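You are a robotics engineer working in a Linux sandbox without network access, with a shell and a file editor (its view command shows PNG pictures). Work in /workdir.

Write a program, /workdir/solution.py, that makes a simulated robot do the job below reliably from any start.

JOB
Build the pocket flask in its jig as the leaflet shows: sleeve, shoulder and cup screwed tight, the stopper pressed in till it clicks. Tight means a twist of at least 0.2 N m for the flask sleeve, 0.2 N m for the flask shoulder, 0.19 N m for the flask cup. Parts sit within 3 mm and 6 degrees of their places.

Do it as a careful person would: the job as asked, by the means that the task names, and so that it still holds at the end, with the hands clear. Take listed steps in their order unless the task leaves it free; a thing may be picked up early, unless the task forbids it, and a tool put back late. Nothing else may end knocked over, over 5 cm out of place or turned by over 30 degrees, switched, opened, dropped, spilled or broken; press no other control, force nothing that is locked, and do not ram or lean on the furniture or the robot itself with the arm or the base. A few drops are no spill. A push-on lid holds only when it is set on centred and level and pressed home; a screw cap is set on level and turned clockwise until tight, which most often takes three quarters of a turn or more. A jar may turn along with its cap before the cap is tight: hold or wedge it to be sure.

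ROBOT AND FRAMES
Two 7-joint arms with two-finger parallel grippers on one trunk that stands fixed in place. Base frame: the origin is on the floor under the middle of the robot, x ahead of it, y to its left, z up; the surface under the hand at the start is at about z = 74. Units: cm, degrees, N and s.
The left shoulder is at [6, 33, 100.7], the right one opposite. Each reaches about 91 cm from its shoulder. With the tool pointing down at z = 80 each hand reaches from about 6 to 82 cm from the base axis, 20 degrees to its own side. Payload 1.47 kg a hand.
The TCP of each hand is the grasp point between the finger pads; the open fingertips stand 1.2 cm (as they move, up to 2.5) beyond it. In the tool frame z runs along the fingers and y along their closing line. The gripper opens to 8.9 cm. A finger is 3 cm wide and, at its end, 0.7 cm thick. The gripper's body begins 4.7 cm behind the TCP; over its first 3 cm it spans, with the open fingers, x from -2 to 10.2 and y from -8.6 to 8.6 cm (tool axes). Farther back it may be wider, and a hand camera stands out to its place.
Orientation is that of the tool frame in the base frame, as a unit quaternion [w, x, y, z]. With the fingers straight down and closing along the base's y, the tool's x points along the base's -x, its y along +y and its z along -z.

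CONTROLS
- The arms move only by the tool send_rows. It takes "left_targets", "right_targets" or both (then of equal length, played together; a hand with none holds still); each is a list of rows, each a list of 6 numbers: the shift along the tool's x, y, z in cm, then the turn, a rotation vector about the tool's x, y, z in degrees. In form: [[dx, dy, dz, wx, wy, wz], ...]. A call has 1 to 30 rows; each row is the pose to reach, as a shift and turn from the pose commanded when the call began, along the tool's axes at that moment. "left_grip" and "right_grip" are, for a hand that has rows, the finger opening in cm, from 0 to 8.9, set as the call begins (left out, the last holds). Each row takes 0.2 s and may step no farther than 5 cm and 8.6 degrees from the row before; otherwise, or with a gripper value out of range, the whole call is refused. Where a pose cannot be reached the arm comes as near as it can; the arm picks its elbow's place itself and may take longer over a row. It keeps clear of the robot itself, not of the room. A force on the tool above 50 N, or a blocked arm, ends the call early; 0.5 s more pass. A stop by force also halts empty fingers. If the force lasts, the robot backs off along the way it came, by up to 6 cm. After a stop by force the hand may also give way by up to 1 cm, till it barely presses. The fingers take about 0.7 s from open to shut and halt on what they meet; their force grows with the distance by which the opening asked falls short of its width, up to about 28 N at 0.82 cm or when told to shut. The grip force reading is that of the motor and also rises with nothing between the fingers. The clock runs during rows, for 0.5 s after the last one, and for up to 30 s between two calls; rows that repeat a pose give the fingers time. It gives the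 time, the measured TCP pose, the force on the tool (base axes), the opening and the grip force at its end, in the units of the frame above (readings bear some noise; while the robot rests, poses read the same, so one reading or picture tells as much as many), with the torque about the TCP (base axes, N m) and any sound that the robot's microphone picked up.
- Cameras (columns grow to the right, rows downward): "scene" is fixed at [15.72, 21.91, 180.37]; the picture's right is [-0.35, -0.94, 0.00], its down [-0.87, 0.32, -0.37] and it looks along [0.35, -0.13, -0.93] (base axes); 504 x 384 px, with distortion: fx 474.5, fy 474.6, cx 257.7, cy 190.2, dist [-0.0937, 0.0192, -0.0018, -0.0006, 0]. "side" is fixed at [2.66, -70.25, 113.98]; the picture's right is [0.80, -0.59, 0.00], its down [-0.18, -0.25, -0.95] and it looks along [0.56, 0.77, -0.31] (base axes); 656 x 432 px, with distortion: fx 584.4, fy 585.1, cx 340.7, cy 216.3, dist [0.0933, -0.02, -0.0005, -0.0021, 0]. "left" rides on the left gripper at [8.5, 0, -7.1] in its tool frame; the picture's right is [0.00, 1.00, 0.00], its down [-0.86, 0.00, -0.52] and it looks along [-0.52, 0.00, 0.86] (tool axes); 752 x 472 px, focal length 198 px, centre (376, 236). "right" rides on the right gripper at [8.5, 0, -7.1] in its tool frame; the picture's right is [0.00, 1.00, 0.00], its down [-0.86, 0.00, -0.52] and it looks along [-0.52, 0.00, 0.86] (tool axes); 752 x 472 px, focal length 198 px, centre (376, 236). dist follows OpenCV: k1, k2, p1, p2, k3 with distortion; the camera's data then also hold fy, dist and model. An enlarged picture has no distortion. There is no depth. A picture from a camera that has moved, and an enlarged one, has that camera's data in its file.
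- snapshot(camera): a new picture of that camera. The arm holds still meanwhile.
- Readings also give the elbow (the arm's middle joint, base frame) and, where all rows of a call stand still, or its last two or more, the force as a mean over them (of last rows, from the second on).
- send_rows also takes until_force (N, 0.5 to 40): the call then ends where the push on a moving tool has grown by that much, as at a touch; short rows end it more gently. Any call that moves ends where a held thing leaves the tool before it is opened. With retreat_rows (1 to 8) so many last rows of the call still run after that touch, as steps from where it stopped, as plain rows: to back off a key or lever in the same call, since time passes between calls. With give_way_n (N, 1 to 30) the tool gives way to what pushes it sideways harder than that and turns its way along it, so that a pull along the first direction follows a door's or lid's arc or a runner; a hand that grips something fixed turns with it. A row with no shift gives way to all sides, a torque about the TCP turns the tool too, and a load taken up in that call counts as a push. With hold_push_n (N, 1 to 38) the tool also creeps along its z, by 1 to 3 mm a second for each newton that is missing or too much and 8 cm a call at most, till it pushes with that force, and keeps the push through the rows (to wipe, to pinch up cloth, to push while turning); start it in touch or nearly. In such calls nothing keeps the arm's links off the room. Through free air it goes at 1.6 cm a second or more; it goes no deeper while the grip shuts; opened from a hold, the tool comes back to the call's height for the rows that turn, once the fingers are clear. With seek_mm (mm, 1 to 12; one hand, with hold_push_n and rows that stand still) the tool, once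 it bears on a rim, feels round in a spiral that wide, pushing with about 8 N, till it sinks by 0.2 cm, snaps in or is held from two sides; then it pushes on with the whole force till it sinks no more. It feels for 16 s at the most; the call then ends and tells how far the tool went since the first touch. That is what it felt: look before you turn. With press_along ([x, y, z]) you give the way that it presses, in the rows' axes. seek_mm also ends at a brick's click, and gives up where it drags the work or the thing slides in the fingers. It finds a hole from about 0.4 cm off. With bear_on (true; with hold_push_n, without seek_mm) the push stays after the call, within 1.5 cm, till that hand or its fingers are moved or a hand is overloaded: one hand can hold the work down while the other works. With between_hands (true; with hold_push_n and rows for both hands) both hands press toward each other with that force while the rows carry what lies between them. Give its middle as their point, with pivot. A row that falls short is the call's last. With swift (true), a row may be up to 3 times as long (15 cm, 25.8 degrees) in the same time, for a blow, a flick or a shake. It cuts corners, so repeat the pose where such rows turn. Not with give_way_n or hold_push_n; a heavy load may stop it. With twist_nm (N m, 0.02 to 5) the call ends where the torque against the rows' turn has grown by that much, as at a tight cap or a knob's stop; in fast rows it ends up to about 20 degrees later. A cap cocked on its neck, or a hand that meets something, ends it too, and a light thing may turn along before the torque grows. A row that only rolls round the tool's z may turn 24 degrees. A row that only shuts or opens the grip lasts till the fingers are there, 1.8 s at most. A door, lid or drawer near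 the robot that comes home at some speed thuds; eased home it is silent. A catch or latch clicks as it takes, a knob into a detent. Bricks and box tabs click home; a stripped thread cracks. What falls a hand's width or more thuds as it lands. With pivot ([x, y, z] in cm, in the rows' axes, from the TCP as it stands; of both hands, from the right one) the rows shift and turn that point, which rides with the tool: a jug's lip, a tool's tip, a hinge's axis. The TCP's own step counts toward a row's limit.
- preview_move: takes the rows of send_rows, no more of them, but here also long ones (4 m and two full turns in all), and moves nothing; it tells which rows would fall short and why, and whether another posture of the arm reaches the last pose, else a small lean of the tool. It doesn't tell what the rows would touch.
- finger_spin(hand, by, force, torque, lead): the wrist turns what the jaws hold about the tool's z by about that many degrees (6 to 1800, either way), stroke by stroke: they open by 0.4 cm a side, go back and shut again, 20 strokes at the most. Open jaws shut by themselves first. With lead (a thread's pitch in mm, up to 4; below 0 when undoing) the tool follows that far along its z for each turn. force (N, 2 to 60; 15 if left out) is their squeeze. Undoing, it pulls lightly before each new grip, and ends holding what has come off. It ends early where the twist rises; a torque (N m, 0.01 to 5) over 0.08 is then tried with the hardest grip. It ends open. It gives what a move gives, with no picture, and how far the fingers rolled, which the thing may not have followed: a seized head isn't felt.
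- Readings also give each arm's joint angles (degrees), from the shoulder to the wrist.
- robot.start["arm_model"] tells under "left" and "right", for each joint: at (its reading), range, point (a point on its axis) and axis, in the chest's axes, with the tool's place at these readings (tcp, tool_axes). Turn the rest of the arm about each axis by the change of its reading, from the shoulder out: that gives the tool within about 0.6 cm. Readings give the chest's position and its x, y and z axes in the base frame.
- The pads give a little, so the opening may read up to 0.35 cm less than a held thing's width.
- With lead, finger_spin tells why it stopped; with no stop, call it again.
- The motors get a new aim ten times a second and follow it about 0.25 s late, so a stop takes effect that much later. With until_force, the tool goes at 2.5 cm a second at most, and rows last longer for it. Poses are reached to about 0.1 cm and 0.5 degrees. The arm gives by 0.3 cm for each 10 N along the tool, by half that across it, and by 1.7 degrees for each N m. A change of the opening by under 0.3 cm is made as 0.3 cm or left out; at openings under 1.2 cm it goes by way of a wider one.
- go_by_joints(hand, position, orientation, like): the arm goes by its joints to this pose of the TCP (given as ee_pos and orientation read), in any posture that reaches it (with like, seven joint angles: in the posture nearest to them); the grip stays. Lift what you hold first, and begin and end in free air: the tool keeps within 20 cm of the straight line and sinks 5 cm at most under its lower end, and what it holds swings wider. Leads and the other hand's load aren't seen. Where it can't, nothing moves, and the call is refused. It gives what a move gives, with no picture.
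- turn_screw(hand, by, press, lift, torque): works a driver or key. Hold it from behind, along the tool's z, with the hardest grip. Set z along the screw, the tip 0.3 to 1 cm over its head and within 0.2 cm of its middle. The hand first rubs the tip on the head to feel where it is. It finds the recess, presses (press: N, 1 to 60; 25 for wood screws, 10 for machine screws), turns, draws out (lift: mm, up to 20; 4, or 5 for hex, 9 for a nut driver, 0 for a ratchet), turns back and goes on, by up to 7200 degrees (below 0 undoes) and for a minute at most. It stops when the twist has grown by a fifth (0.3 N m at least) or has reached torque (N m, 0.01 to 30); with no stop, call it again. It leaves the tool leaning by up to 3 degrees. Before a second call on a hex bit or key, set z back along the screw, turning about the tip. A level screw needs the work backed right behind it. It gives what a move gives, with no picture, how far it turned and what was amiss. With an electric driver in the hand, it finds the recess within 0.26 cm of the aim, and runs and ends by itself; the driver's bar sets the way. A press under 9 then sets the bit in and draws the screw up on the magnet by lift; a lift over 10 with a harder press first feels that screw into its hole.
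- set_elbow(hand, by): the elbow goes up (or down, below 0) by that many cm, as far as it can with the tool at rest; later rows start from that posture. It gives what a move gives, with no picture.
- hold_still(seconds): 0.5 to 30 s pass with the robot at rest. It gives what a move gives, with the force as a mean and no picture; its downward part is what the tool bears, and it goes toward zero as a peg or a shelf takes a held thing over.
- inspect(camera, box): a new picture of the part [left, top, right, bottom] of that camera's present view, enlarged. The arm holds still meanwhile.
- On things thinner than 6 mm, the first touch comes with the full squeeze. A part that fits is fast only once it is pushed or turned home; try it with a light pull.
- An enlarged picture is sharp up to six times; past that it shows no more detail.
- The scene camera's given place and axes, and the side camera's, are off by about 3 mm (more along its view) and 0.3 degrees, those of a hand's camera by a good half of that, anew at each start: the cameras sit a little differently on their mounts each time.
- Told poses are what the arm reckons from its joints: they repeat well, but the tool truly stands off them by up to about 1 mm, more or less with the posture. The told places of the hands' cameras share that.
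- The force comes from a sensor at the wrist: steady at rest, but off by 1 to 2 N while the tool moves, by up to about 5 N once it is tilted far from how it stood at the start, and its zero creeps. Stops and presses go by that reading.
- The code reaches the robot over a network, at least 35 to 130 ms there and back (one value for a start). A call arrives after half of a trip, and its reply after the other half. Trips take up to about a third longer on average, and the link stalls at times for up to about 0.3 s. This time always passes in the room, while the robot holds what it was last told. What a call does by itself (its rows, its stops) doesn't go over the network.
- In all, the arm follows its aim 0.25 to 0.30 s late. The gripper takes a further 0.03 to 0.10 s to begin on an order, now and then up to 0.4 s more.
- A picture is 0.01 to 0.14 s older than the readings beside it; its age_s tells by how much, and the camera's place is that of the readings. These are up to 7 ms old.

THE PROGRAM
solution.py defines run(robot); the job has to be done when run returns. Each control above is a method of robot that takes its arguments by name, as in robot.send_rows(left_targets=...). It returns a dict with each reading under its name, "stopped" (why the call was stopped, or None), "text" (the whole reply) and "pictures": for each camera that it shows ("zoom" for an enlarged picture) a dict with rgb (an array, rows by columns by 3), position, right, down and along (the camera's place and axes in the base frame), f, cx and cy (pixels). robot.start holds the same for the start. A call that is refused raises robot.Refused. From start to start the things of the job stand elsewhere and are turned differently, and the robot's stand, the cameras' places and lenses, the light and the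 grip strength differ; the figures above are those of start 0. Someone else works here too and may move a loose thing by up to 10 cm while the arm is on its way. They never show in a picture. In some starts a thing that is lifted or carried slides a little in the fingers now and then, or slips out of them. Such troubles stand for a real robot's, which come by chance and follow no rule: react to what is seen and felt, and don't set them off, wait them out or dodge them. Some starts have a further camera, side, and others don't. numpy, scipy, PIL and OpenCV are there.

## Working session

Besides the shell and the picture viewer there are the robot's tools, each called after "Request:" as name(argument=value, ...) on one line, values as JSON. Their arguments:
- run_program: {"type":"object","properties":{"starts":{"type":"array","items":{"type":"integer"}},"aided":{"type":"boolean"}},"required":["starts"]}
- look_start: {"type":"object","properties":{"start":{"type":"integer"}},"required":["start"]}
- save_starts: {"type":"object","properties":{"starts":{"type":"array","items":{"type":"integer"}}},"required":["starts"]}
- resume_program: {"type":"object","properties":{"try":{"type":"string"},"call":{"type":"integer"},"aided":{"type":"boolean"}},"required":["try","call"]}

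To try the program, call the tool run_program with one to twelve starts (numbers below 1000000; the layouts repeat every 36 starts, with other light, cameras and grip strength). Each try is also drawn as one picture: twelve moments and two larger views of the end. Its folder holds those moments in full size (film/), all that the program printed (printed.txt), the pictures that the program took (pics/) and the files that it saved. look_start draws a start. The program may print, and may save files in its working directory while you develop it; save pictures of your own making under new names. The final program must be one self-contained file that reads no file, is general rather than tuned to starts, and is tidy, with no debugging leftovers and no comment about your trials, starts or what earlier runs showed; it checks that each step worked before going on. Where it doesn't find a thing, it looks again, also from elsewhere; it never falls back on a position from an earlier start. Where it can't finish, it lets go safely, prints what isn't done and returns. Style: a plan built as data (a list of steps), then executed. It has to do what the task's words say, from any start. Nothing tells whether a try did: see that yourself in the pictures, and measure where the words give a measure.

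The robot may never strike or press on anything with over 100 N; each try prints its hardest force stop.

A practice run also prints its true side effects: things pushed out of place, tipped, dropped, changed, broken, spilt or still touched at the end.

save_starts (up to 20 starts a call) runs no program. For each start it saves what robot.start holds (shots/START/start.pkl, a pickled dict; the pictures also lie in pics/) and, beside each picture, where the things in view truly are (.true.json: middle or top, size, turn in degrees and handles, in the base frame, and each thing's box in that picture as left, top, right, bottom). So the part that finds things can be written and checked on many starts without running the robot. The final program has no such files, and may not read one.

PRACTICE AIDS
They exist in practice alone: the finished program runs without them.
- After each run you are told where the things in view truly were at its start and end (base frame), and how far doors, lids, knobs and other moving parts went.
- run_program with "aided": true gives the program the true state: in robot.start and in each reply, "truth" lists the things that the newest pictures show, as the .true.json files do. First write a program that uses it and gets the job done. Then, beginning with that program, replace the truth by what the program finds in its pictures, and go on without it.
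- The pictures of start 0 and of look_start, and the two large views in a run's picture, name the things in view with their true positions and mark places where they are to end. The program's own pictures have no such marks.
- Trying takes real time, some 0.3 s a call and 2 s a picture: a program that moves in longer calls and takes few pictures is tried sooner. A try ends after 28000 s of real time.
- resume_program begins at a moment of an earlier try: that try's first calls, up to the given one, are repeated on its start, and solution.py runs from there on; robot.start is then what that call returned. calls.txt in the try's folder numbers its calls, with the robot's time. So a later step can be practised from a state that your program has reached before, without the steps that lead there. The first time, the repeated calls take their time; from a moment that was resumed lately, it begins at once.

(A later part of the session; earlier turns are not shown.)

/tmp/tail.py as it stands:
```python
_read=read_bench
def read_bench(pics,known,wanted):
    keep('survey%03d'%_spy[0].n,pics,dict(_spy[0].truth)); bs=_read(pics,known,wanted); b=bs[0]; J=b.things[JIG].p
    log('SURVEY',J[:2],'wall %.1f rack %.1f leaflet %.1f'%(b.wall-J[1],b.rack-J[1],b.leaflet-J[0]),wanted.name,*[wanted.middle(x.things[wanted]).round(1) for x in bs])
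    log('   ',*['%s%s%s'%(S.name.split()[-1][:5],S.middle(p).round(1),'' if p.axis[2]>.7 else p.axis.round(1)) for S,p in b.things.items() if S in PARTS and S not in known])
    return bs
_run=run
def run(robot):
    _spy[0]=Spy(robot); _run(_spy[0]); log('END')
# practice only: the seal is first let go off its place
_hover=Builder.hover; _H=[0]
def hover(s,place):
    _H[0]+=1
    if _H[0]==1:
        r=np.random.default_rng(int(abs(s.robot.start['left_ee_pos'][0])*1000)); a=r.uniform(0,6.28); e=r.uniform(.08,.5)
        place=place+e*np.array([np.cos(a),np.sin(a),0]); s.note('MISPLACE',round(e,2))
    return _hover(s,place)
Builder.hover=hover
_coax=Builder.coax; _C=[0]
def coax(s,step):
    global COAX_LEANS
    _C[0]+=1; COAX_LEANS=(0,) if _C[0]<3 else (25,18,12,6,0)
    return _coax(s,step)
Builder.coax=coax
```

Request:
run_program(starts=[292,320,322,323,257,261,276,278,282,283,288,306], aided=true)

```text
start 292: the program ran to its end; ended at 1070 s after 391 calls; force stops 0; side effects: none; picture: runs/040_start292/film.png
truly, at the start (base frame, cm): flask foot middle [65.5, -5.7, 75.6], turned -163.0 degrees; foot spring middle [52.7, -36.4, 74.8], turned 87.0 degrees; liner cushion middle [49.6, 7.2, 75.1], turned 134.0 degrees; slim glass liner middle [44.0, 26.5, 80.2], turned 18.0 degrees; spacer ring middle [62.7, 37.9, 74.6], turned 41.0 degrees; neck seal middle [50.8, -16.2, 74.4], turned 69.0 degrees; carrying ring middle [57.5, -25.6, 76.3], turned -90.0 degrees; inner beaker middle [46.5, 17.0, 75.3], turned 136.0 degrees; flask sleeve middle [61.6, 22.7, 76.9], turned 128.0 degrees; flask shoulder middle [35.7, -6.3, 76.0], turned 149.0 degrees; flask stopper middle [43.1, -34.6, 75.3], turned -85.0 degrees; flask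 cup middle [47.4, -24.0, 76.0], turned 111.0 degrees
truly, at the end (base frame, cm): flask foot middle [51.5, -1.0, 76.8], turned -148.0 degrees; foot spring middle [51.5, -1.0, 77.6], turned 86.0 degrees; liner cushion middle [51.5, -1.0, 79.1], turned 132.0 degrees; slim glass liner middle [51.4, -1.0, 85.1], turned 20.0 degrees; spacer ring middle [51.5, -1.0, 89.3], turned 42.0 degrees; neck seal middle [51.4, -1.1, 91.2], turned -20.0 degrees; carrying ring middle [51.5, -2.1, 92.1], turned -89.0 degrees; inner beaker middle [51.5, -1.0, 94.7], turned 136.0 degrees; flask sleeve middle [51.5, -1.0, 84.1], turned 103.0 degrees; flask shoulder middle [51.5, -1.0, 92.0], turned -30.0 degrees; flask stopper middle [51.5, -1.0, 94.1], turned -84.0 degrees; flask cup middle [51.5, -1.0, 94.5], turned -69.0 degrees; test flask middle [59.5, -55.0, 83.9], turned -90.0 degrees; temperature probe middle [48.7, -51.4, 74.7], turned 0.0 degrees; temperature probe middle [40.7, -51.4, 74.7], turned 0.0 degrees; temperature probe middle [44.7, -52.6, 74.7], turned 0.0 degrees
flask foot: the flask foot does not show where it was looked for
flask foot: done
foot spring: done
liner cushion: done
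glass liner: done
spacer ring: done
flask sleeve: done
neck seal: it does not show between the fingers
neck seal: it sits askew
neck seal: done
flask shoulder: done
carrying ring: done
flask stopper: done
inner beaker: done
flask cup: done
The flask is built.

start 320: the program ran to its end; ended at 988 s after 372 calls; force stops 0; side effects: none; picture: runs/040_start320/film.png
truly, at the start (base frame, cm): flask foot middle [43.4, 22.2, 75.6], turned 145.0 degrees; foot spring middle [71.8, 3.0, 74.8], turned -124.0 degrees; liner cushion middle [69.0, 22.7, 75.1], turned -124.0 degrees; slim glass liner middle [46.5, -7.5, 80.2], turned -137.0 degrees; spacer ring middle [56.7, 28.1, 74.6], turned -171.0 degrees; neck seal middle [62.4, -28.8, 74.4], turned -71.0 degrees; carrying ring middle [62.5, -20.6, 76.3], turned -90.0 degrees; inner beaker middle [39.2, -17.8, 75.3], turned -34.0 degrees; flask sleeve middle [60.4, 48.1, 76.9], turned 56.0 degrees; flask shoulder middle [42.1, 6.2, 76.0], turned -142.0 degrees; flask stopper middle [49.6, -37.4, 75.3], turned 98.0 degrees; flask cup middle [50.6, -17.8, 76.0], turned -77.0 degrees
truly, at the end (base frame, cm): flask foot middle [56.5, 4.0, 76.8], turned 150.0 degrees; foot spring middle [56.4, 4.0, 77.6], turned -118.0 degrees; liner cushion middle [56.4, 4.0, 79.1], turned -125.0 degrees; slim glass liner middle [56.4, 4.0, 85.1], turned -138.0 degrees; spacer ring middle [56.5, 4.0, 89.3], turned -168.0 degrees; neck seal middle [56.5, 3.9, 91.2], turned -103.0 degrees; carrying ring middle [56.5, 3.0, 92.1], turned -90.0 degrees; inner beaker middle [56.4, 4.0, 94.7], turned -34.0 degrees; flask sleeve middle [56.5, 4.0, 84.1], turned 87.0 degrees; flask shoulder middle [56.5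, 4.0, 92.0], turned 38.0 degrees; flask stopper middle [56.5, 4.0, 94.1], turned 119.0 degrees; flask cup middle [56.5, 4.0, 94.5], turned 104.0 degrees; temperature probe middle [45.7, -46.4, 74.7], turned 0.0 degrees; test flask middle [64.5, -50.0, 83.9], turned -90.0 degrees; temperature probe middle [53.7, -46.4, 74.7], turned 0.0 degrees; temperature probe middle [49.7, -47.6, 74.7], turned 0.0 degrees
flask foot: done
foot spring: done
liner cushion: done
glass liner: done
spacer ring: done
flask sleeve: done
neck seal: stopped in row 3 (right hand): the held thing left the tool; the commanded pose is now the measured one
neck seal: it sits askew
neck seal: done
flask shoulder: done
carrying ring: done
flask stopper: done
inner beaker: done
flask cup: done
The flask is built.

start 322: the program ran to its end; ended at 908 s after 336 calls; force stops 0; side effects: none; picture: runs/040_start322/film.png
truly, at the start (base frame, cm): flask foot middle [53.1, 12.0, 75.6], turned 114.0 degrees; foot spring middle [41.9, -0.9, 74.8], turned -75.0 degrees; liner cushion middle [70.1, 9.9, 75.1], turned -162.0 degrees; slim glass liner middle [69.4, 21.9, 80.2], turned 21.0 degrees; spacer ring middle [42.3, 27.5, 74.6], turned -121.0 degrees; neck seal middle [53.0, -18.0, 74.4], turned 112.0 degrees; carrying ring middle [62.5, -25.6, 76.3], turned -90.0 degrees; inner beaker middle [46.4, -20.0, 75.3], turned -95.0 degrees; flask sleeve middle [41.6, 12.4, 76.9], turned -65.0 degrees; flask shoulder middle [38.6, -27.2, 76.0], turned -163.0 degrees; flask stopper middle [56.8, -9.0, 75.3], turned 93.0 degrees; flask cup middle [67.7, -9.5, 76.0], turned -140.0 degrees
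truly, at the end (base frame, cm): flask foot middle [56.5, -1.0, 76.8], turned 88.0 degrees; foot spring middle [56.5, -1.1, 77.6], turned -80.0 degrees; liner cushion middle [56.5, -1.1, 79.1], turned -165.0 degrees; slim glass liner middle [56.5, -1.1, 85.1], turned 15.0 degrees; spacer ring middle [56.5, -1.1, 89.3], turned -120.0 degrees; neck seal middle [56.5, -1.1, 91.2], turned 103.0 degrees; carrying ring middle [56.6, -2.1, 92.1], turned -88.0 degrees; inner beaker middle [56.6, -1.0, 94.7], turned -95.0 degrees; flask sleeve middle [56.5, -1.0, 84.1], turned -83.0 degrees; flask shoulder middle [56.5, -1.0, 92.0], turned 16.0 degrees; flask stopper middle [56.5, -1.0, 94.1], turned 92.0 degrees; flask cup middle [56.5, -1.0, 94.5], turned 34.0 degrees; temperature probe middle [45.7, -51.4, 74.7], turned 0.0 degrees; test flask middle [64.5, -55.0, 83.9], turned -90.0 degrees; temperature probe middle [53.7, -51.4, 74.7], turned 0.0 degrees; temperature probe middle [49.7, -52.6, 74.7], turned 0.0 degrees
flask foot: the flask foot does not show where it was looked for
flask foot: done
foot spring: done
liner cushion: done
glass liner: done
spacer ring: done
flask sleeve: done
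neck seal: it sits askew
neck seal: done
flask shoulder: done
carrying ring: done
flask stopper: done
inner beaker: done
flask cup: done
The flask is built.

start 323: the program ran to its end; ended at 1007 s after 358 calls; force stops 0; side effects: none; picture: runs/040_start323/film.png
truly, at the start (base frame, cm): flask foot middle [47.0, 47.0, 75.6], turned 12.0 degrees; foot spring middle [54.0, -12.5, 75.6], turned -160.0 degrees; liner cushion middle [62.6, 4.7, 75.1], turned -18.0 degrees; slim glass liner middle [44.0, -7.9, 80.2], turned 105.0 degrees; spacer ring middle [41.0, 27.5, 74.6], turned 88.0 degrees; neck seal middle [47.2, 11.7, 74.4], turned 110.0 degrees; carrying ring middle [57.5, -20.6, 76.3], turned -90.0 degrees; inner beaker middle [66.8, -13.2, 75.3], turned 143.0 degrees; flask sleeve middle [39.7, 36.6, 76.9], turned -5.0 degrees; flask shoulder middle [38.3, 17.2, 76.0], turned -46.0 degrees; flask stopper middle [53.3, 14.6, 75.3], turned -46.0 degrees; flask cup middle [31.8, -21.6, 76.0], turned -60.0 degrees
truly, at the end (base frame, cm): flask foot middle [51.5, 4.0, 76.8], turned 28.0 degrees; foot spring middle [51.5, 3.9, 77.6], turned -160.0 degrees; liner cushion middle [51.5, 3.9, 79.1], turned -18.0 degrees; slim glass liner middle [51.4, 3.9, 85.1], turned 104.0 degrees; spacer ring middle [51.4, 3.9, 89.3], turned 81.0 degrees; neck seal middle [51.4, 4.0, 91.2], turned 105.0 degrees; carrying ring middle [51.6, 3.0, 92.1], turned -90.0 degrees; inner beaker middle [51.5, 4.0, 94.7], turned 142.0 degrees; flask sleeve middle [51.5, 4.0, 84.1], turned 72.0 degrees; flask shoulder middle [51.5, 4.0, 92.0], turned 133.0 degrees; flask stopper middle [51.5, 4.0, 94.1], turned -46.0 degrees; flask cup middle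 [51.5, 4.0, 94.5], turned 119.0 degrees; test flask middle [59.5, -50.0, 83.9], turned -90.0 degrees; temperature probe middle [48.7, -46.4, 74.7], turned 0.0 degrees; temperature probe middle [40.7, -46.4, 74.7], turned 0.0 degrees; temperature probe middle [44.7, -47.6, 74.7], turned 0.0 degrees
flask foot: done
foot spring: done
liner cushion: done
glass liner: done
spacer ring: done
flask sleeve: the flask sleeve does not show where it was looked for
flask sleeve: done
neck seal: done
flask shoulder: done
carrying ring: done
flask stopper: done
inner beaker: done
flask cup: done
The flask is built.

start 257: the program ran to its end; ended at 1055 s after 376 calls; force stops 0; side effects: none; picture: runs/040_start257/film.png
truly, at the start (base frame, cm): flask foot middle [54.0, -9.8, 75.6], turned -118.0 degrees; foot spring middle [43.2, 0.8, 74.8], turned -127.0 degrees; liner cushion middle [68.8, 9.2, 75.1], turned -134.0 degrees; slim glass liner middle [66.0, -3.0, 80.2], turned 99.0 degrees; spacer ring middle [43.6, 25.5, 74.6], turned 97.0 degrees; neck seal middle [69.9, -18.4, 74.4], turned 30.0 degrees; carrying ring middle [62.5, -20.6, 76.3], turned -90.0 degrees; inner beaker middle [44.7, -30.6, 75.3], turned 13.0 degrees; flask sleeve middle [42.8, 13.5, 76.9], turned -46.0 degrees; flask shoulder middle [41.2, -11.4, 76.0], turned -97.0 degrees; flask stopper middle [55.6, 17.2, 75.3], turned 172.0 degrees; flask cup middle [65.1, -32.4, 76.0], turned -132.0 degrees; temperature probe middle [37.7, -46.4, 74.7], turned 0.0 degrees; temperature probe middle [45.7, -46.4, 74.7], turned 0.0 degrees; temperature probe middle [41.7, -47.6, 74.7], turned 0.0 degrees; temperature probe middle [49.7, -47.6, 74.7], turned 0.0 degrees
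truly, at the end (base frame, cm): flask foot middle [56.5, 4.0, 76.8], turned -89.0 degrees; foot spring middle [56.5, 4.0, 77.6], turned -124.0 degrees; liner cushion middle [56.5, 4.0, 79.1], turned -133.0 degrees; slim glass liner middle [56.6, 3.9, 85.1], turned 100.0 degrees; spacer ring middle [56.5, 4.0, 89.3], turned 101.0 degrees; neck seal middle [56.6, 3.9, 91.2], turned 26.0 degrees; carrying ring middle [56.6, 3.0, 92.1], turned -87.0 degrees; inner beaker middle [56.4, 4.0, 94.7], turned 15.0 degrees; flask sleeve middle [56.5, 4.0, 84.1], turned 100.0 degrees; flask shoulder middle [56.5, 4.0, 92.0], turned 85.0 degrees; flask stopper middle [56.5, 4.0, 94.1], turned 173.0 degrees; flask cup middle [56.5, 4.0, 94.5], turned 49.0 degrees; temperature probe middle [45.7, -46.4, 74.7], turned 0.0 degrees; test flask middle [64.5, -50.0, 83.9], turned -90.0 degrees; temperature probe middle [53.7, -46.4, 74.7], turned 0.0 degrees; temperature probe middle [49.7, -47.6, 74.7], turned 0.0 degrees
flask foot: done
foot spring: done
liner cushion: done
glass liner: done
spacer ring: done
flask sleeve: done
neck seal: it sits askew
neck seal: it sits askew
neck seal: it sits askew
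neck seal: it sits askew
neck seal: it sits askew
neck seal: it sits askew
neck seal: it sits askew
neck seal: done
flask shoulder: done
carrying ring: done
flask stopper: done
inner beaker: done
flask cup: done
The flask is built.

start 261: the program ran to its end; ended at 869 s after 334 calls; force stops 0; side effects: none; picture: runs/040_start261/film.png
truly, at the start (base frame, cm): flask foot middle [50.1, 14.9, 75.6], turned 10.0 degrees; foot spring middle [38.2, -3.2, 74.8], turned 94.0 degrees; liner cushion middle [72.6, 9.0, 75.1], turned -88.0 degrees; slim glass liner middle [54.6, 29.3, 80.2], turned 107.0 degrees; spacer ring middle [58.3, 40.3, 74.6], turned 16.0 degrees; neck seal middle [43.8, -1.0, 74.4], turned -179.0 degrees; carrying ring middle [62.5, -20.6, 76.3], turned -90.0 degrees; inner beaker middle [52.6, -7.7, 75.3], turned -97.0 degrees; flask sleeve middle [42.7, 31.2, 76.9], turned 88.0 degrees; flask shoulder middle [64.3, -4.1, 76.0], turned 73.0 degrees; flask stopper middle [45.1, -12.2, 75.3], turned -94.0 degrees; flask cup middle [39.5, 9.4, 76.0], turned 125.0 degrees
truly, at the end (base frame, cm): flask foot middle [56.5, 4.0, 76.8], turned 28.0 degrees; foot spring middle [56.5, 4.0, 77.6], turned 97.0 degrees; liner cushion middle [56.5, 4.0, 79.1], turned -92.0 degrees; slim glass liner middle [56.5, 4.0, 85.1], turned 105.0 degrees; spacer ring middle [56.5, 4.0, 89.3], turned 15.0 degrees; neck seal middle [56.6, 4.0, 91.2], turned -174.0 degrees; carrying ring middle [56.5, 3.0, 92.1], turned -90.0 degrees; inner beaker middle [56.5, 4.0, 94.7], turned -98.0 degrees; flask sleeve middle [56.5, 4.0, 84.1], turned 87.0 degrees; flask shoulder middle [56.5, 4.0, 92.0], turned -107.0 degrees; flask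 stopper middle [56.5, 4.0, 94.1], turned -95.0 degrees; flask cup middle [56.5, 4.0, 94.5], turned -56.0 degrees; temperature probe middle [45.7, -46.4, 74.7], turned 0.0 degrees; test flask middle [64.5, -50.0, 83.9], turned -90.0 degrees; temperature probe middle [53.7, -46.4, 74.7], turned 0.0 degrees; temperature probe middle [49.7, -47.6, 74.7], turned 0.0 degrees
flask foot: done
foot spring: done
liner cushion: done
glass liner: done
spacer ring: done
flask sleeve: done
neck seal: the neck seal does not show where it was looked for
neck seal: it sits askew
neck seal: done
flask shoulder: done
carrying ring: done
flask stopper: done
inner beaker: done
flask cup: done
The flask is built.

start 276: the program ran to its end; ended at 832 s after 298 calls; force stops 0; side effects: none; picture: runs/040_start276/film.png
truly, at the start (base frame, cm): flask foot middle [49.8, 32.0, 75.6], turned -49.0 degrees; foot spring middle [64.0, -34.9, 74.8], turned -99.0 degrees; liner cushion middle [47.0, 17.0, 75.1], turned -153.0 degrees; slim glass liner middle [55.9, 17.4, 80.2], turned -135.0 degrees; spacer ring middle [70.3, 2.6, 74.6], turned 97.0 degrees; neck seal middle [57.6, -2.3, 74.4], turned -59.0 degrees; carrying ring middle [72.5, -30.6, 76.3], turned -90.0 degrees; inner beaker middle [75.1, -15.4, 75.3], turned 9.0 degrees; flask sleeve middle [68.8, 29.3, 76.9], turned -119.0 degrees; flask shoulder middle [59.2, -18.4, 76.0], turned 67.0 degrees; flask stopper middle [75.1, -42.2, 75.3], turned 139.0 degrees; flask cup middle [57.0, -36.1, 76.0], turned 85.0 degrees
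truly, at the end (base frame, cm): flask foot middle [66.5, -6.0, 76.8], turned 91.0 degrees; foot spring middle [66.5, -6.0, 77.6], turned -105.0 degrees; liner cushion middle [66.5, -6.0, 79.1], turned -158.0 degrees; slim glass liner middle [66.5, -6.0, 85.1], turned -134.0 degrees; spacer ring middle [66.5, -6.0, 89.3], turned 109.0 degrees; neck seal middle [66.5, -6.0, 91.2], turned -51.0 degrees; carrying ring middle [66.5, -7.1, 92.1], turned -86.0 degrees; inner beaker middle [66.4, -6.1, 94.7], turned 11.0 degrees; flask sleeve middle [66.5, -6.0, 84.1], turned -98.0 degrees; flask shoulder middle [66.5, -6.0, 92.0], turned -111.0 degrees; flask stopper middle [66.5, -6.0, 94.1], turned 141.0 degrees; flask cup middle [66.5, -6.0, 94.5], turned -88.0 degrees; temperature probe middle [47.7, -56.4, 74.7], turned 0.0 degrees; temperature probe middle [51.7, -57.6, 74.7], turned 0.0 degrees; temperature probe middle [55.7, -56.4, 74.7], turned 0.0 degrees; temperature probe middle [59.7, -57.6, 74.7], turned 0.0 degrees
flask foot: done
foot spring: done
liner cushion: done
glass liner: done
spacer ring: done
flask sleeve: done
neck seal: it sits askew
neck seal: done
flask shoulder: done
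carrying ring: done
flask stopper: done
inner beaker: done
flask cup: done
The flask is built.

start 278: the program ran to its end; ended at 997 s after 377 calls; force stops 0; side effects: none; picture: runs/040_start278/film.png
truly, at the start (base frame, cm): flask foot middle [45.3, 19.8, 75.6], turned 108.0 degrees; foot spring middle [59.7, -13.3, 74.8], turned -89.0 degrees; liner cushion middle [70.9, 30.0, 75.1], turned 80.0 degrees; slim glass liner middle [60.0, 13.3, 80.2], turned 74.0 degrees; spacer ring middle [49.0, 39.4, 74.6], turned 100.0 degrees; neck seal middle [60.5, 20.4, 74.4], turned 95.0 degrees; carrying ring middle [67.5, -20.6, 76.3], turned -90.0 degrees; inner beaker middle [63.8, -29.1, 75.3], turned -176.0 degrees; flask sleeve middle [61.2, 35.8, 76.9], turned -123.0 degrees; flask shoulder middle [53.5, -27.7, 76.0], turned -13.0 degrees; flask stopper middle [59.6, -5.5, 75.3], turned -122.0 degrees; flask cup middle [46.0, -3.3, 76.0], turned -112.0 degrees; temperature probe middle [50.7, -46.4, 74.7], turned 0.0 degrees; temperature probe middle [42.7, -46.4, 74.7], turned 0.0 degrees; temperature probe middle [46.7, -47.6, 74.7], turned 0.0 degrees; temperature probe middle [54.7, -47.6, 74.7], turned 0.0 degrees
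truly, at the end (base frame, cm): flask foot middle [61.5, 4.0, 76.8], turned 89.0 degrees; foot spring middle [61.5, 4.0, 77.6], turned -91.0 degrees; liner cushion middle [61.6, 4.0, 79.1], turned 80.0 degrees; slim glass liner middle [61.6, 4.0, 85.1], turned 74.0 degrees; spacer ring middle [61.6, 4.0, 89.3], turned 29.0 degrees; neck seal middle [61.6, 4.0, 91.2], turned 94.0 degrees; carrying ring middle [61.5, 3.0, 92.1], turned -90.0 degrees; inner beaker middle [61.5, 4.0, 94.7], turned -177.0 degrees; flask sleeve middle [61.5, 4.0, 84.1], turned -118.0 degrees; flask shoulder middle [61.5, 4.0, 92.0], turned 166.0 degrees; flask stopper middle [61.5, 4.0, 94.1], turned -122.0 degrees; flask cup middle [61.5, 4.0, 94.5], turned 66.0 degrees; temperature probe middle [42.7, -46.4, 74.7], turned 0.0 degrees; temperature probe middle [50.7, -46.4, 74.7], turned 0.0 degrees; temperature probe middle [46.7, -47.6, 74.7], turned 0.0 degrees; temperature probe middle [54.7, -47.6, 74.7], turned 0.0 degrees
flask foot: done
foot spring: done
liner cushion: done
glass liner: done
spacer ring: stopped in row 5 (left hand): the force on the tool changed by as much as was asked; the commanded pose now lies on the row's line, as far along as the tool got
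spacer ring: done
flask sleeve: the flask sleeve does not show where it was looked for
flask sleeve: done
neck seal: it sits askew
neck seal: done
flask shoulder: done
carrying ring: done
flask stopper: done
inner beaker: done
flask cup: done
The flask is built.

start 282: the program ran to its end; ended at 866 s after 320 calls; force stops 0; side effects: none; picture: runs/040_start282/film.png
truly, at the start (base frame, cm): flask foot middle [50.4, 24.1, 75.6], turned -127.0 degrees; foot spring middle [41.2, 0.1, 74.8], turned 86.0 degrees; liner cushion middle [38.0, 40.7, 75.1], turned 87.0 degrees; slim glass liner middle [64.4, 4.3, 80.2], turned 32.0 degrees; spacer ring middle [64.4, 42.2, 74.6], turned -25.0 degrees; neck seal middle [45.3, 38.4, 74.4], turned -142.0 degrees; carrying ring middle [62.5, -10.6, 76.3], turned -90.0 degrees; inner beaker middle [44.7, 7.2, 75.3], turned 133.0 degrees; flask sleeve middle [54.1, 33.0, 76.9], turned -169.0 degrees; flask shoulder middle [53.8, 5.1, 76.0], turned 48.0 degrees; flask stopper middle [68.4, 11.5, 75.3], turned -81.0 degrees; flask cup middle [46.8, -17.5, 76.0], turned 16.0 degrees; temperature probe middle [45.7, -36.4, 74.7], turned 0.0 degrees; test flask middle [64.5, -40.0, 83.9], turned -90.0 degrees; temperature probe middle [37.7, -36.4, 74.7], turned 0.0 degrees; temperature probe middle [41.7, -37.6, 74.7], turned 0.0 degrees
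truly, at the end (base frame, cm): flask foot middle [56.5, 14.0, 76.8], turned -152.0 degrees; foot spring middle [56.5, 13.9, 77.6], turned 85.0 degrees; liner cushion middle [56.5, 13.9, 79.1], turned 86.0 degrees; slim glass liner middle [56.5, 13.9, 85.1], turned 31.0 degrees; spacer ring middle [56.5, 14.0, 89.3], turned -26.0 degrees; neck seal middle [56.5, 13.9, 91.2], turned -143.0 degrees; carrying ring middle [56.5, 13.0, 92.1], turned -89.0 degrees; inner beaker middle [56.5, 13.9, 94.7], turned 134.0 degrees; flask sleeve middle [56.5, 14.0, 84.1], turned 100.0 degrees; flask shoulder middle [56.5, 14.0, 92.0], turned -132.0 degrees; flask stopper middle [56.5, 14.0, 94.1], turned -83.0 degrees; flask cup middle [56.5, 14.0, 94.5], turned 125.0 degrees; test flask middle [64.5, -40.0, 83.9], turned -90.0 degrees; temperature probe middle [45.7, -36.4, 74.7], turned 0.0 degrees; temperature probe middle [49.7, -37.6, 74.7], turned 0.0 degrees; temperature probe middle [41.7, -37.6, 74.7], turned 0.0 degrees
flask foot: done
foot spring: done
liner cushion: done
glass liner: done
spacer ring: done
flask sleeve: done
neck seal: it sits askew
neck seal: done
flask shoulder: done
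carrying ring: done
flask stopper: done
inner beaker: done
flask cup: done
The flask is built.

start 283: the program ran to its end; ended at 917 s after 344 calls; force stops 0; side effects: none; picture: runs/040_start283/film.png
truly, at the start (base frame, cm): flask foot middle [40.3, -5.7, 75.6], turned 178.0 degrees; foot spring middle [35.7, -22.7, 74.8], turned 47.0 degrees; liner cushion middle [69.6, -4.0, 75.1], turned -41.0 degrees; slim glass liner middle [63.7, 22.2, 80.2], turned 61.0 degrees; spacer ring middle [45.7, 26.9, 74.6], turned -61.0 degrees; neck seal middle [42.0, 1.9, 74.4], turned -179.0 degrees; carrying ring middle [62.5, -30.6, 76.3], turned -90.0 degrees; inner beaker middle [44.0, -16.2, 75.3], turned -19.0 degrees; flask sleeve middle [69.2, 10.0, 76.9], turned -75.0 degrees; flask shoulder middle [39.0, -30.4, 76.0], turned 157.0 degrees; flask stopper middle [57.0, -13.1, 75.3], turned 179.0 degrees; flask cup middle [52.1, -26.5, 76.0], turned 138.0 degrees; test flask middle [64.5, -60.0, 83.9], turned -90.0 degrees; temperature probe middle [53.7, -56.4, 74.7], turned 0.0 degrees; temperature probe middle [45.7, -56.4, 74.7], turned 0.0 degrees; temperature probe middle [49.7, -57.6, 74.7], turned 0.0 degrees
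truly, at the end (base frame, cm): flask foot middle [56.5, -6.0, 76.8], turned 150.0 degrees; foot spring middle [56.5, -6.0, 77.6], turned 50.0 degrees; liner cushion middle [56.5, -6.0, 79.1], turned -45.0 degrees; slim glass liner middle [56.5, -6.0, 85.1], turned 60.0 degrees; spacer ring middle [56.5, -6.0, 89.3], turned -55.0 degrees; neck seal middle [56.5, -5.9, 91.2], turned -180.0 degrees; carrying ring middle [56.5, -7.0, 92.1], turned -87.0 degrees; inner beaker middle [56.4, -5.9, 94.7], turned -19.0 degrees; flask sleeve middle [56.5, -6.0, 84.1], turned -141.0 degrees; flask shoulder middle [56.5, -6.0, 92.0], turned -23.0 degrees; flask stopper middle [56.5, -6.0, 94.1], turned 179.0 degrees; flask cup middle [56.5, -6.0, 94.5], turned -42.0 degrees; temperature probe middle [45.7, -56.4, 74.7], turned 0.0 degrees; test flask middle [64.5, -60.0, 83.9], turned -90.0 degrees; temperature probe middle [53.7, -56.4, 74.7], turned 0.0 degrees; temperature probe middle [49.7, -57.6, 74.7], turned 0.0 degrees
flask foot: done
foot spring: done
liner cushion: done
glass liner: done
spacer ring: done
flask sleeve: done
neck seal: it sits askew
neck seal: it sits askew
neck seal: done
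flask shoulder: done
carrying ring: done
flask stopper: done
inner beaker: the inner beaker does not show where it was looked for
inner beaker: done
flask cup: done
The flask is built.

start 288: the program ran to its end; ended at 869 s after 317 calls; force stops 0; side effects: none; picture: runs/040_start288/film.png
truly, at the start (base frame, cm): flask foot middle [37.0, 34.3, 75.6], turned 117.0 degrees; foot spring middle [69.8, 6.1, 74.8], turned 68.0 degrees; liner cushion middle [42.9, 25.8, 75.1], turned 94.0 degrees; slim glass liner middle [39.7, -7.7, 80.2], turned 60.0 degrees; spacer ring middle [40.5, 46.5, 74.6], turned 94.0 degrees; neck seal middle [66.1, -26.5, 74.4], turned -11.0 degrees; carrying ring middle [62.5, -15.6, 76.3], turned -90.0 degrees; inner beaker middle [49.5, -23.4, 75.3], turned 82.0 degrees; flask sleeve middle [59.3, 38.9, 76.9], turned -173.0 degrees; flask shoulder middle [53.8, -2.3, 76.0], turned 3.0 degrees; flask stopper middle [41.8, -18.6, 75.3], turned -74.0 degrees; flask cup middle [52.4, -10.5, 76.0], turned -106.0 degrees; temperature probe middle [45.7, -41.4, 74.7], turned 0.0 degrees; temperature probe middle [37.7, -41.4, 74.7], turned 0.0 degrees; temperature probe middle [41.7, -42.6, 74.7], turned 0.0 degrees; temperature probe middle [49.7, -42.6, 74.7], turned 0.0 degrees
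truly, at the end (base frame, cm): flask foot middle [56.5, 9.0, 76.8], turned 88.0 degrees; foot spring middle [56.5, 9.0, 77.6], turned 63.0 degrees; liner cushion middle [56.5, 9.0, 79.1], turned 90.0 degrees; slim glass liner middle [56.5, 9.0, 85.1], turned 59.0 degrees; spacer ring middle [56.5, 9.0, 89.3], turned 97.0 degrees; neck seal middle [56.5, 9.0, 91.2], turned -12.0 degrees; carrying ring middle [56.5, 8.0, 92.1], turned -90.0 degrees; inner beaker middle [56.5, 9.0, 94.7], turned 82.0 degrees; flask sleeve middle [56.5, 9.0, 84.1], turned 79.0 degrees; flask shoulder middle [56.5, 9.0, 92.0], turned -178.0 degrees; flask stopper middle [56.5, 9.0, 94.1], turned -74.0 degrees; flask cup middle [56.5, 9.0, 94.5], turned 74.0 degrees; temperature probe middle [45.7, -41.4, 74.7], turned 0.0 degrees; test flask middle [64.5, -45.0, 83.9], turned -90.0 degrees; temperature probe middle [49.7, -42.6, 74.7], turned 0.0 degrees; temperature probe middle [41.7, -42.6, 74.7], turned 0.0 degrees
flask foot: done
foot spring: done
liner cushion: done
glass liner: done
spacer ring: done
flask sleeve: done
neck seal: it sits askew
neck seal: done
flask shoulder: done
carrying ring: done
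flask stopper: done
inner beaker: done
flask cup: done
The flask is built.

start 306: the program ran to its end; ended at 919 s after 340 calls; force stops 0; side effects: none; picture: runs/040_start306/film.png
truly, at the start (base frame, cm): flask foot middle [63.5, 16.5, 75.6], turned -72.0 degrees; foot spring middle [83.4, -14.7, 74.8], turned -12.0 degrees; liner cushion middle [77.7, 7.6, 75.1], turned 165.0 degrees; slim glass liner middle [48.5, 12.4, 80.2], turned 108.0 degrees; spacer ring middle [61.6, 26.6, 74.6], turned -68.0 degrees; neck seal middle [76.5, -3.5, 74.4], turned -170.0 degrees; carrying ring middle [72.5, -20.6, 76.3], turned -90.0 degrees; inner beaker middle [58.0, 2.1, 75.3], turned 87.0 degrees; flask sleeve middle [73.1, 40.8, 76.9], turned 53.0 degrees; flask shoulder middle [52.3, -6.0, 76.0], turned 134.0 degrees; flask stopper middle [61.6, -34.6, 75.3], turned 138.0 degrees; flask cup middle [63.4, -13.4, 76.0], turned -177.0 degrees
truly, at the end (base frame, cm): flask foot middle [66.5, 4.0, 76.8], turned -90.0 degrees; foot spring middle [66.4, 4.0, 77.6], turned -77.0 degrees; liner cushion middle [66.4, 4.0, 79.1], turned 166.0 degrees; slim glass liner middle [66.5, 4.0, 85.1], turned 109.0 degrees; spacer ring middle [66.5, 4.0, 89.3], turned -71.0 degrees; neck seal middle [66.5, 3.9, 91.2], turned -169.0 degrees; carrying ring middle [66.4, 2.9, 92.1], turned -89.0 degrees; inner beaker middle [66.4, 4.0, 94.7], turned 86.0 degrees; flask sleeve middle [66.5, 4.0, 84.1], turned -137.0 degrees; flask shoulder middle [66.5, 4.0, 92.0], turned 25.0 degrees; flask stopper middle [66.5, 4.0, 94.1], turned -153.0 degrees; flask cup middle [66.5, 4.0, 94.5], turned -7.0 degrees; temperature probe middle [47.7, -46.4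, 74.7], turned 0.0 degrees; temperature probe middle [51.7, -47.6, 74.7], turned 0.0 degrees; temperature probe middle [55.7, -46.4, 74.7], turned 0.0 degrees; temperature probe middle [59.7, -47.6, 74.7], turned 0.0 degrees
flask foot: done
foot spring: done
liner cushion: done
glass liner: done
spacer ring: done
flask sleeve: done
neck seal: it sits askew
neck seal: done
flask shoulder: done
carrying ring: done
flask stopper: done
inner beaker: done
flask cup: done
The flask is built.
```

```bash
cd /workdir && ls runs | tail -20 && grep -nE "coax|drag|check|TRUTH after neck" runs/040_start257/log.txt | cut -c1-260 | head -60
```

```text
032_start283
033_start269
034_start269
035_start269
036_start269
037_start269
038_start269
039_start269
040_start257
040_start261
040_start276
040_start278
040_start282
040_start283
040_start288
040_start292
040_start306
040_start320
040_start322
040_start323
18: [72 178s] check [ 0.007 -0.001 -0.041] 0.2 -0.0 0.93
28: [91 220s] check [-0.083 -0.043 -0.007] 2.0 0.0 0.85
39: [108 247s] check [ 0.052 -0.06   0.009] 0.5 0.0 0.98
50: [125 286s] check [ 0.081 -0.154  0.002] 0.5 0.0 0.87
60: [142 329s] check [ 0.151 -0.055 -0.005] 0.0 -0.0 0.78
84: [191 486s] check [ 0.048  0.044 -0.039] 0.3 -0.0 0.88
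100: [214 529s] check [-0.012  0.734  0.068] 46.2 1.5 0.93
101: [215 529s] TRUTH after neck seal [56.5, 4.7, 91.3] 26.0 tilt 46 [89.2, 93.4]
103: [215 529s] coax left 3.1 0 [-0.085  1.379  0.   ]
104: [219 548s] drag [-0.007  0.982  0.02 ] [-0.07  0.19 -0.08]
105: [220 554s] drag [ 0.043 -0.218  0.05 ] [ 0.13  0.5  -0.1 ]
106: [221 559s] drag [ 0.153 -1.258 -0.09 ] [ 0.16  0.34 -0.11]
108: [224 563s] check [0.065 0.37  0.229] 21.7 0.5 0.91
109: [225 563s] TRUTH after neck seal [56.5, 4.4, 91.4] 25.0 tilt 19 [90.2, 92.7]
111: [225 563s] coax left 3.1 0 [0.007 0.697 0.   ]
112: [228 573s] drag [ 0.108  0.406 -0.04 ] [ 0.18  0.33 -0.1 ]
113: [229 577s] drag [ 0.078 -0.304 -0.01 ] [ 0.17  0.39 -0.44]
114: [230 581s] drag [ 0.168 -1.114  0.02 ] [0.04 0.64 0.  ]
116: [233 585s] check [0.019 0.36  0.228] 22.1 0.8 0.89
117: [234 585s] TRUTH after neck seal [56.5, 4.4, 91.4] 27.0 tilt 20 [90.2, 92.7]
119: [234 585s] coax left 0.0 -25 [-0.009  0.697  0.   ]
120: [238 600s] drag [ 0.05   0.388 -0.056] [-0.12 -1.13  0.7 ]
121: [239 604s] drag [ 0.07  -0.302  0.024] [-0.61 -0.73  1.33]
122: [240 609s] drag [ 0.04  -1.192  0.054] [-0.47 -0.91  1.16]
124: [244 620s] check [0.017 0.491 0.24 ] 26.8 1.0 0.96
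125: [245 620s] TRUTH after neck seal [56.5, 4.4, 91.4] 25.0 tilt 25 [90.0, 92.8]
127: [245 620s] coax left 0.0 -25 [-0.072  0.887  0.   ]
128: [249 636s] drag [0.009 0.554 0.004] [-0.32 -0.93  0.76]
129: [250 640s] drag [ 0.079 -0.246  0.034] [-0.68 -0.5   1.11]
130: [251 645s] drag [ 0.219 -1.176  0.004] [-0.45 -0.71  1.33]
132: [254 654s] check [0.02  0.311 0.208] 22.4 -0.1 0.86
133: [255 654s] TRUTH after neck seal [56.5, 4.3, 91.5] 27.0 tilt 19 [90.3, 92.6]
135: [255 654s] coax left 0.0 -25 [-0.026  0.651  0.   ]
136: [259 669s] drag [ 0.014  0.38  -0.026] [-0.46 -0.89  0.61]
137: [260 673s] drag [ 0.044 -0.25   0.004] [-0.45 -0.89  0.98]
138: [261 678s] drag [ 0.174 -1.19   0.034] [-0.61 -0.82  1.23]
140: [264 687s] check [0.041 0.318 0.194] 22.0 -0.2 0.81
141: [265 687s] TRUTH after neck seal [56.5, 4.3, 91.5] 27.0 tilt 18 [90.3, 92.6]
143: [265 687s] coax left 0.0 -25 [0.009 0.653 0.   ]
144: [269 703s] drag [ 0.003  0.388 -0.016] [-0.54 -1.32  0.7 ]
145: [270 707s] drag [ 0.053 -0.272  0.014] [-0.82 -0.76  1.54]
146: [271 712s] drag [ 0.143 -1.222  0.024] [-0.88 -0.81  0.9 ]
148: [275 722s] check [0.04  0.431 0.261] 19.7 0.5 0.89
149: [276 722s] TRUTH after neck seal [56.5, 4.4, 91.4] 25.0 tilt 21 [90.2, 92.7]
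151: [276 722s] coax left 0.0 -25 [-0.008  0.73   0.   ]
152: [279 737s] drag [ 0.081  0.451 -0.006] [-0.63 -1.06  0.74]
153: [280 741s] drag [ 0.081 -0.219 -0.026] [-0.62 -0.91  0.9 ]
154: [281 746s] drag [ 0.141 -1.239  0.034] [-0.65 -0.74  1.09]
156: [284 755s] check [ 0.073 -0.088  0.037] 0.7 -0.0 0.89
157: [285 755s] TRUTH after neck seal [56.5, 3.9, 91.2] 25.0 tilt 0 [90.8, 91.7]
167: [303 848s] check [ 0.04  -0.06  -0.061] 0.2 0.0 0.83
177: [319 881s] check [-0.015 -0.046 -0.108] 0.4 -89.7 0.76
188: [338 922s] check [-0.019 -0.059  0.033] 0.3 -0.0 0.87
199: [356 966s] check [ 0.002 -0.099  0.01 ] 0.2 0.0 0.96
210: [374 1049s] check [ 0.076 -0.062 -0.051] 0.3 -0.0 0.96
```

```bash
cd /workdir && wc -l src/*.py && grep -n "COAX" src/*.py && cat dev/final.sh dev/build.sh dev/e15.py dev/e14.py
```

```text
  113 src/a_geom.py
  203 src/b_shapes.py
  224 src/c_fit.py
  104 src/d_bench.py
  197 src/e_survey.py
  232 src/f_arm.py
  259 src/g_ways.py
  584 src/h_work.py
 1916 total
src/h_work.py:6:COAX_LEANS = (25, 18, 12, 6, 0)
src/h_work.py:405:        for lean, slant, side in product(COAX_LEANS, (0, 20, -20), (1, -1)):
#!/bin/bash
# the clean program: no notes, no peeks
cd /workdir; python3 - <<'P'
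import glob,re
parts=[open(f).read().strip('\n') for f in sorted(glob.glob('/workdir/src/[a-y]_*.py'))]
text='\n\n\n'.join(parts)+'\n'
text=''.join(l for l in text.splitlines(True) if not re.match(r'\s*self\.(note|peek)\(',l))
open('/workdir/solution.py','w').write(text)
P
python3 -m py_compile solution.py; python3 -m pyflakes solution.py 2>/dev/null; wc solution.py
#!/bin/bash
# usage: build.sh tail.py
cd /workdir; cat src/[a-y]_*.py dev/spy.py dev/hooks.py "$1" > solution.py; python3 -m py_compile solution.py
_coax=Builder.coax; _C=[0]
def coax(s,step):
    global COAX_LEANS
    _C[0]+=1; COAX_LEANS=(0,) if _C[0]<3 else (25,18,12,6,0)
    return _coax(s,step)
Builder.coax=coax
# practice only: the seal is first let go off its place
_hover=Builder.hover; _H=[0]
def hover(s,place):
    _H[0]+=1
    if _H[0]==1:
        r=np.random.default_rng(int(abs(s.robot.start['left_ee_pos'][0])*1000)); a=r.uniform(0,6.28); e=r.uniform(.08,.5)
        place=place+e*np.array([np.cos(a),np.sin(a),0]); s.note('MISPLACE',round(e,2))
    return _hover(s,place)
Builder.hover=hover
```

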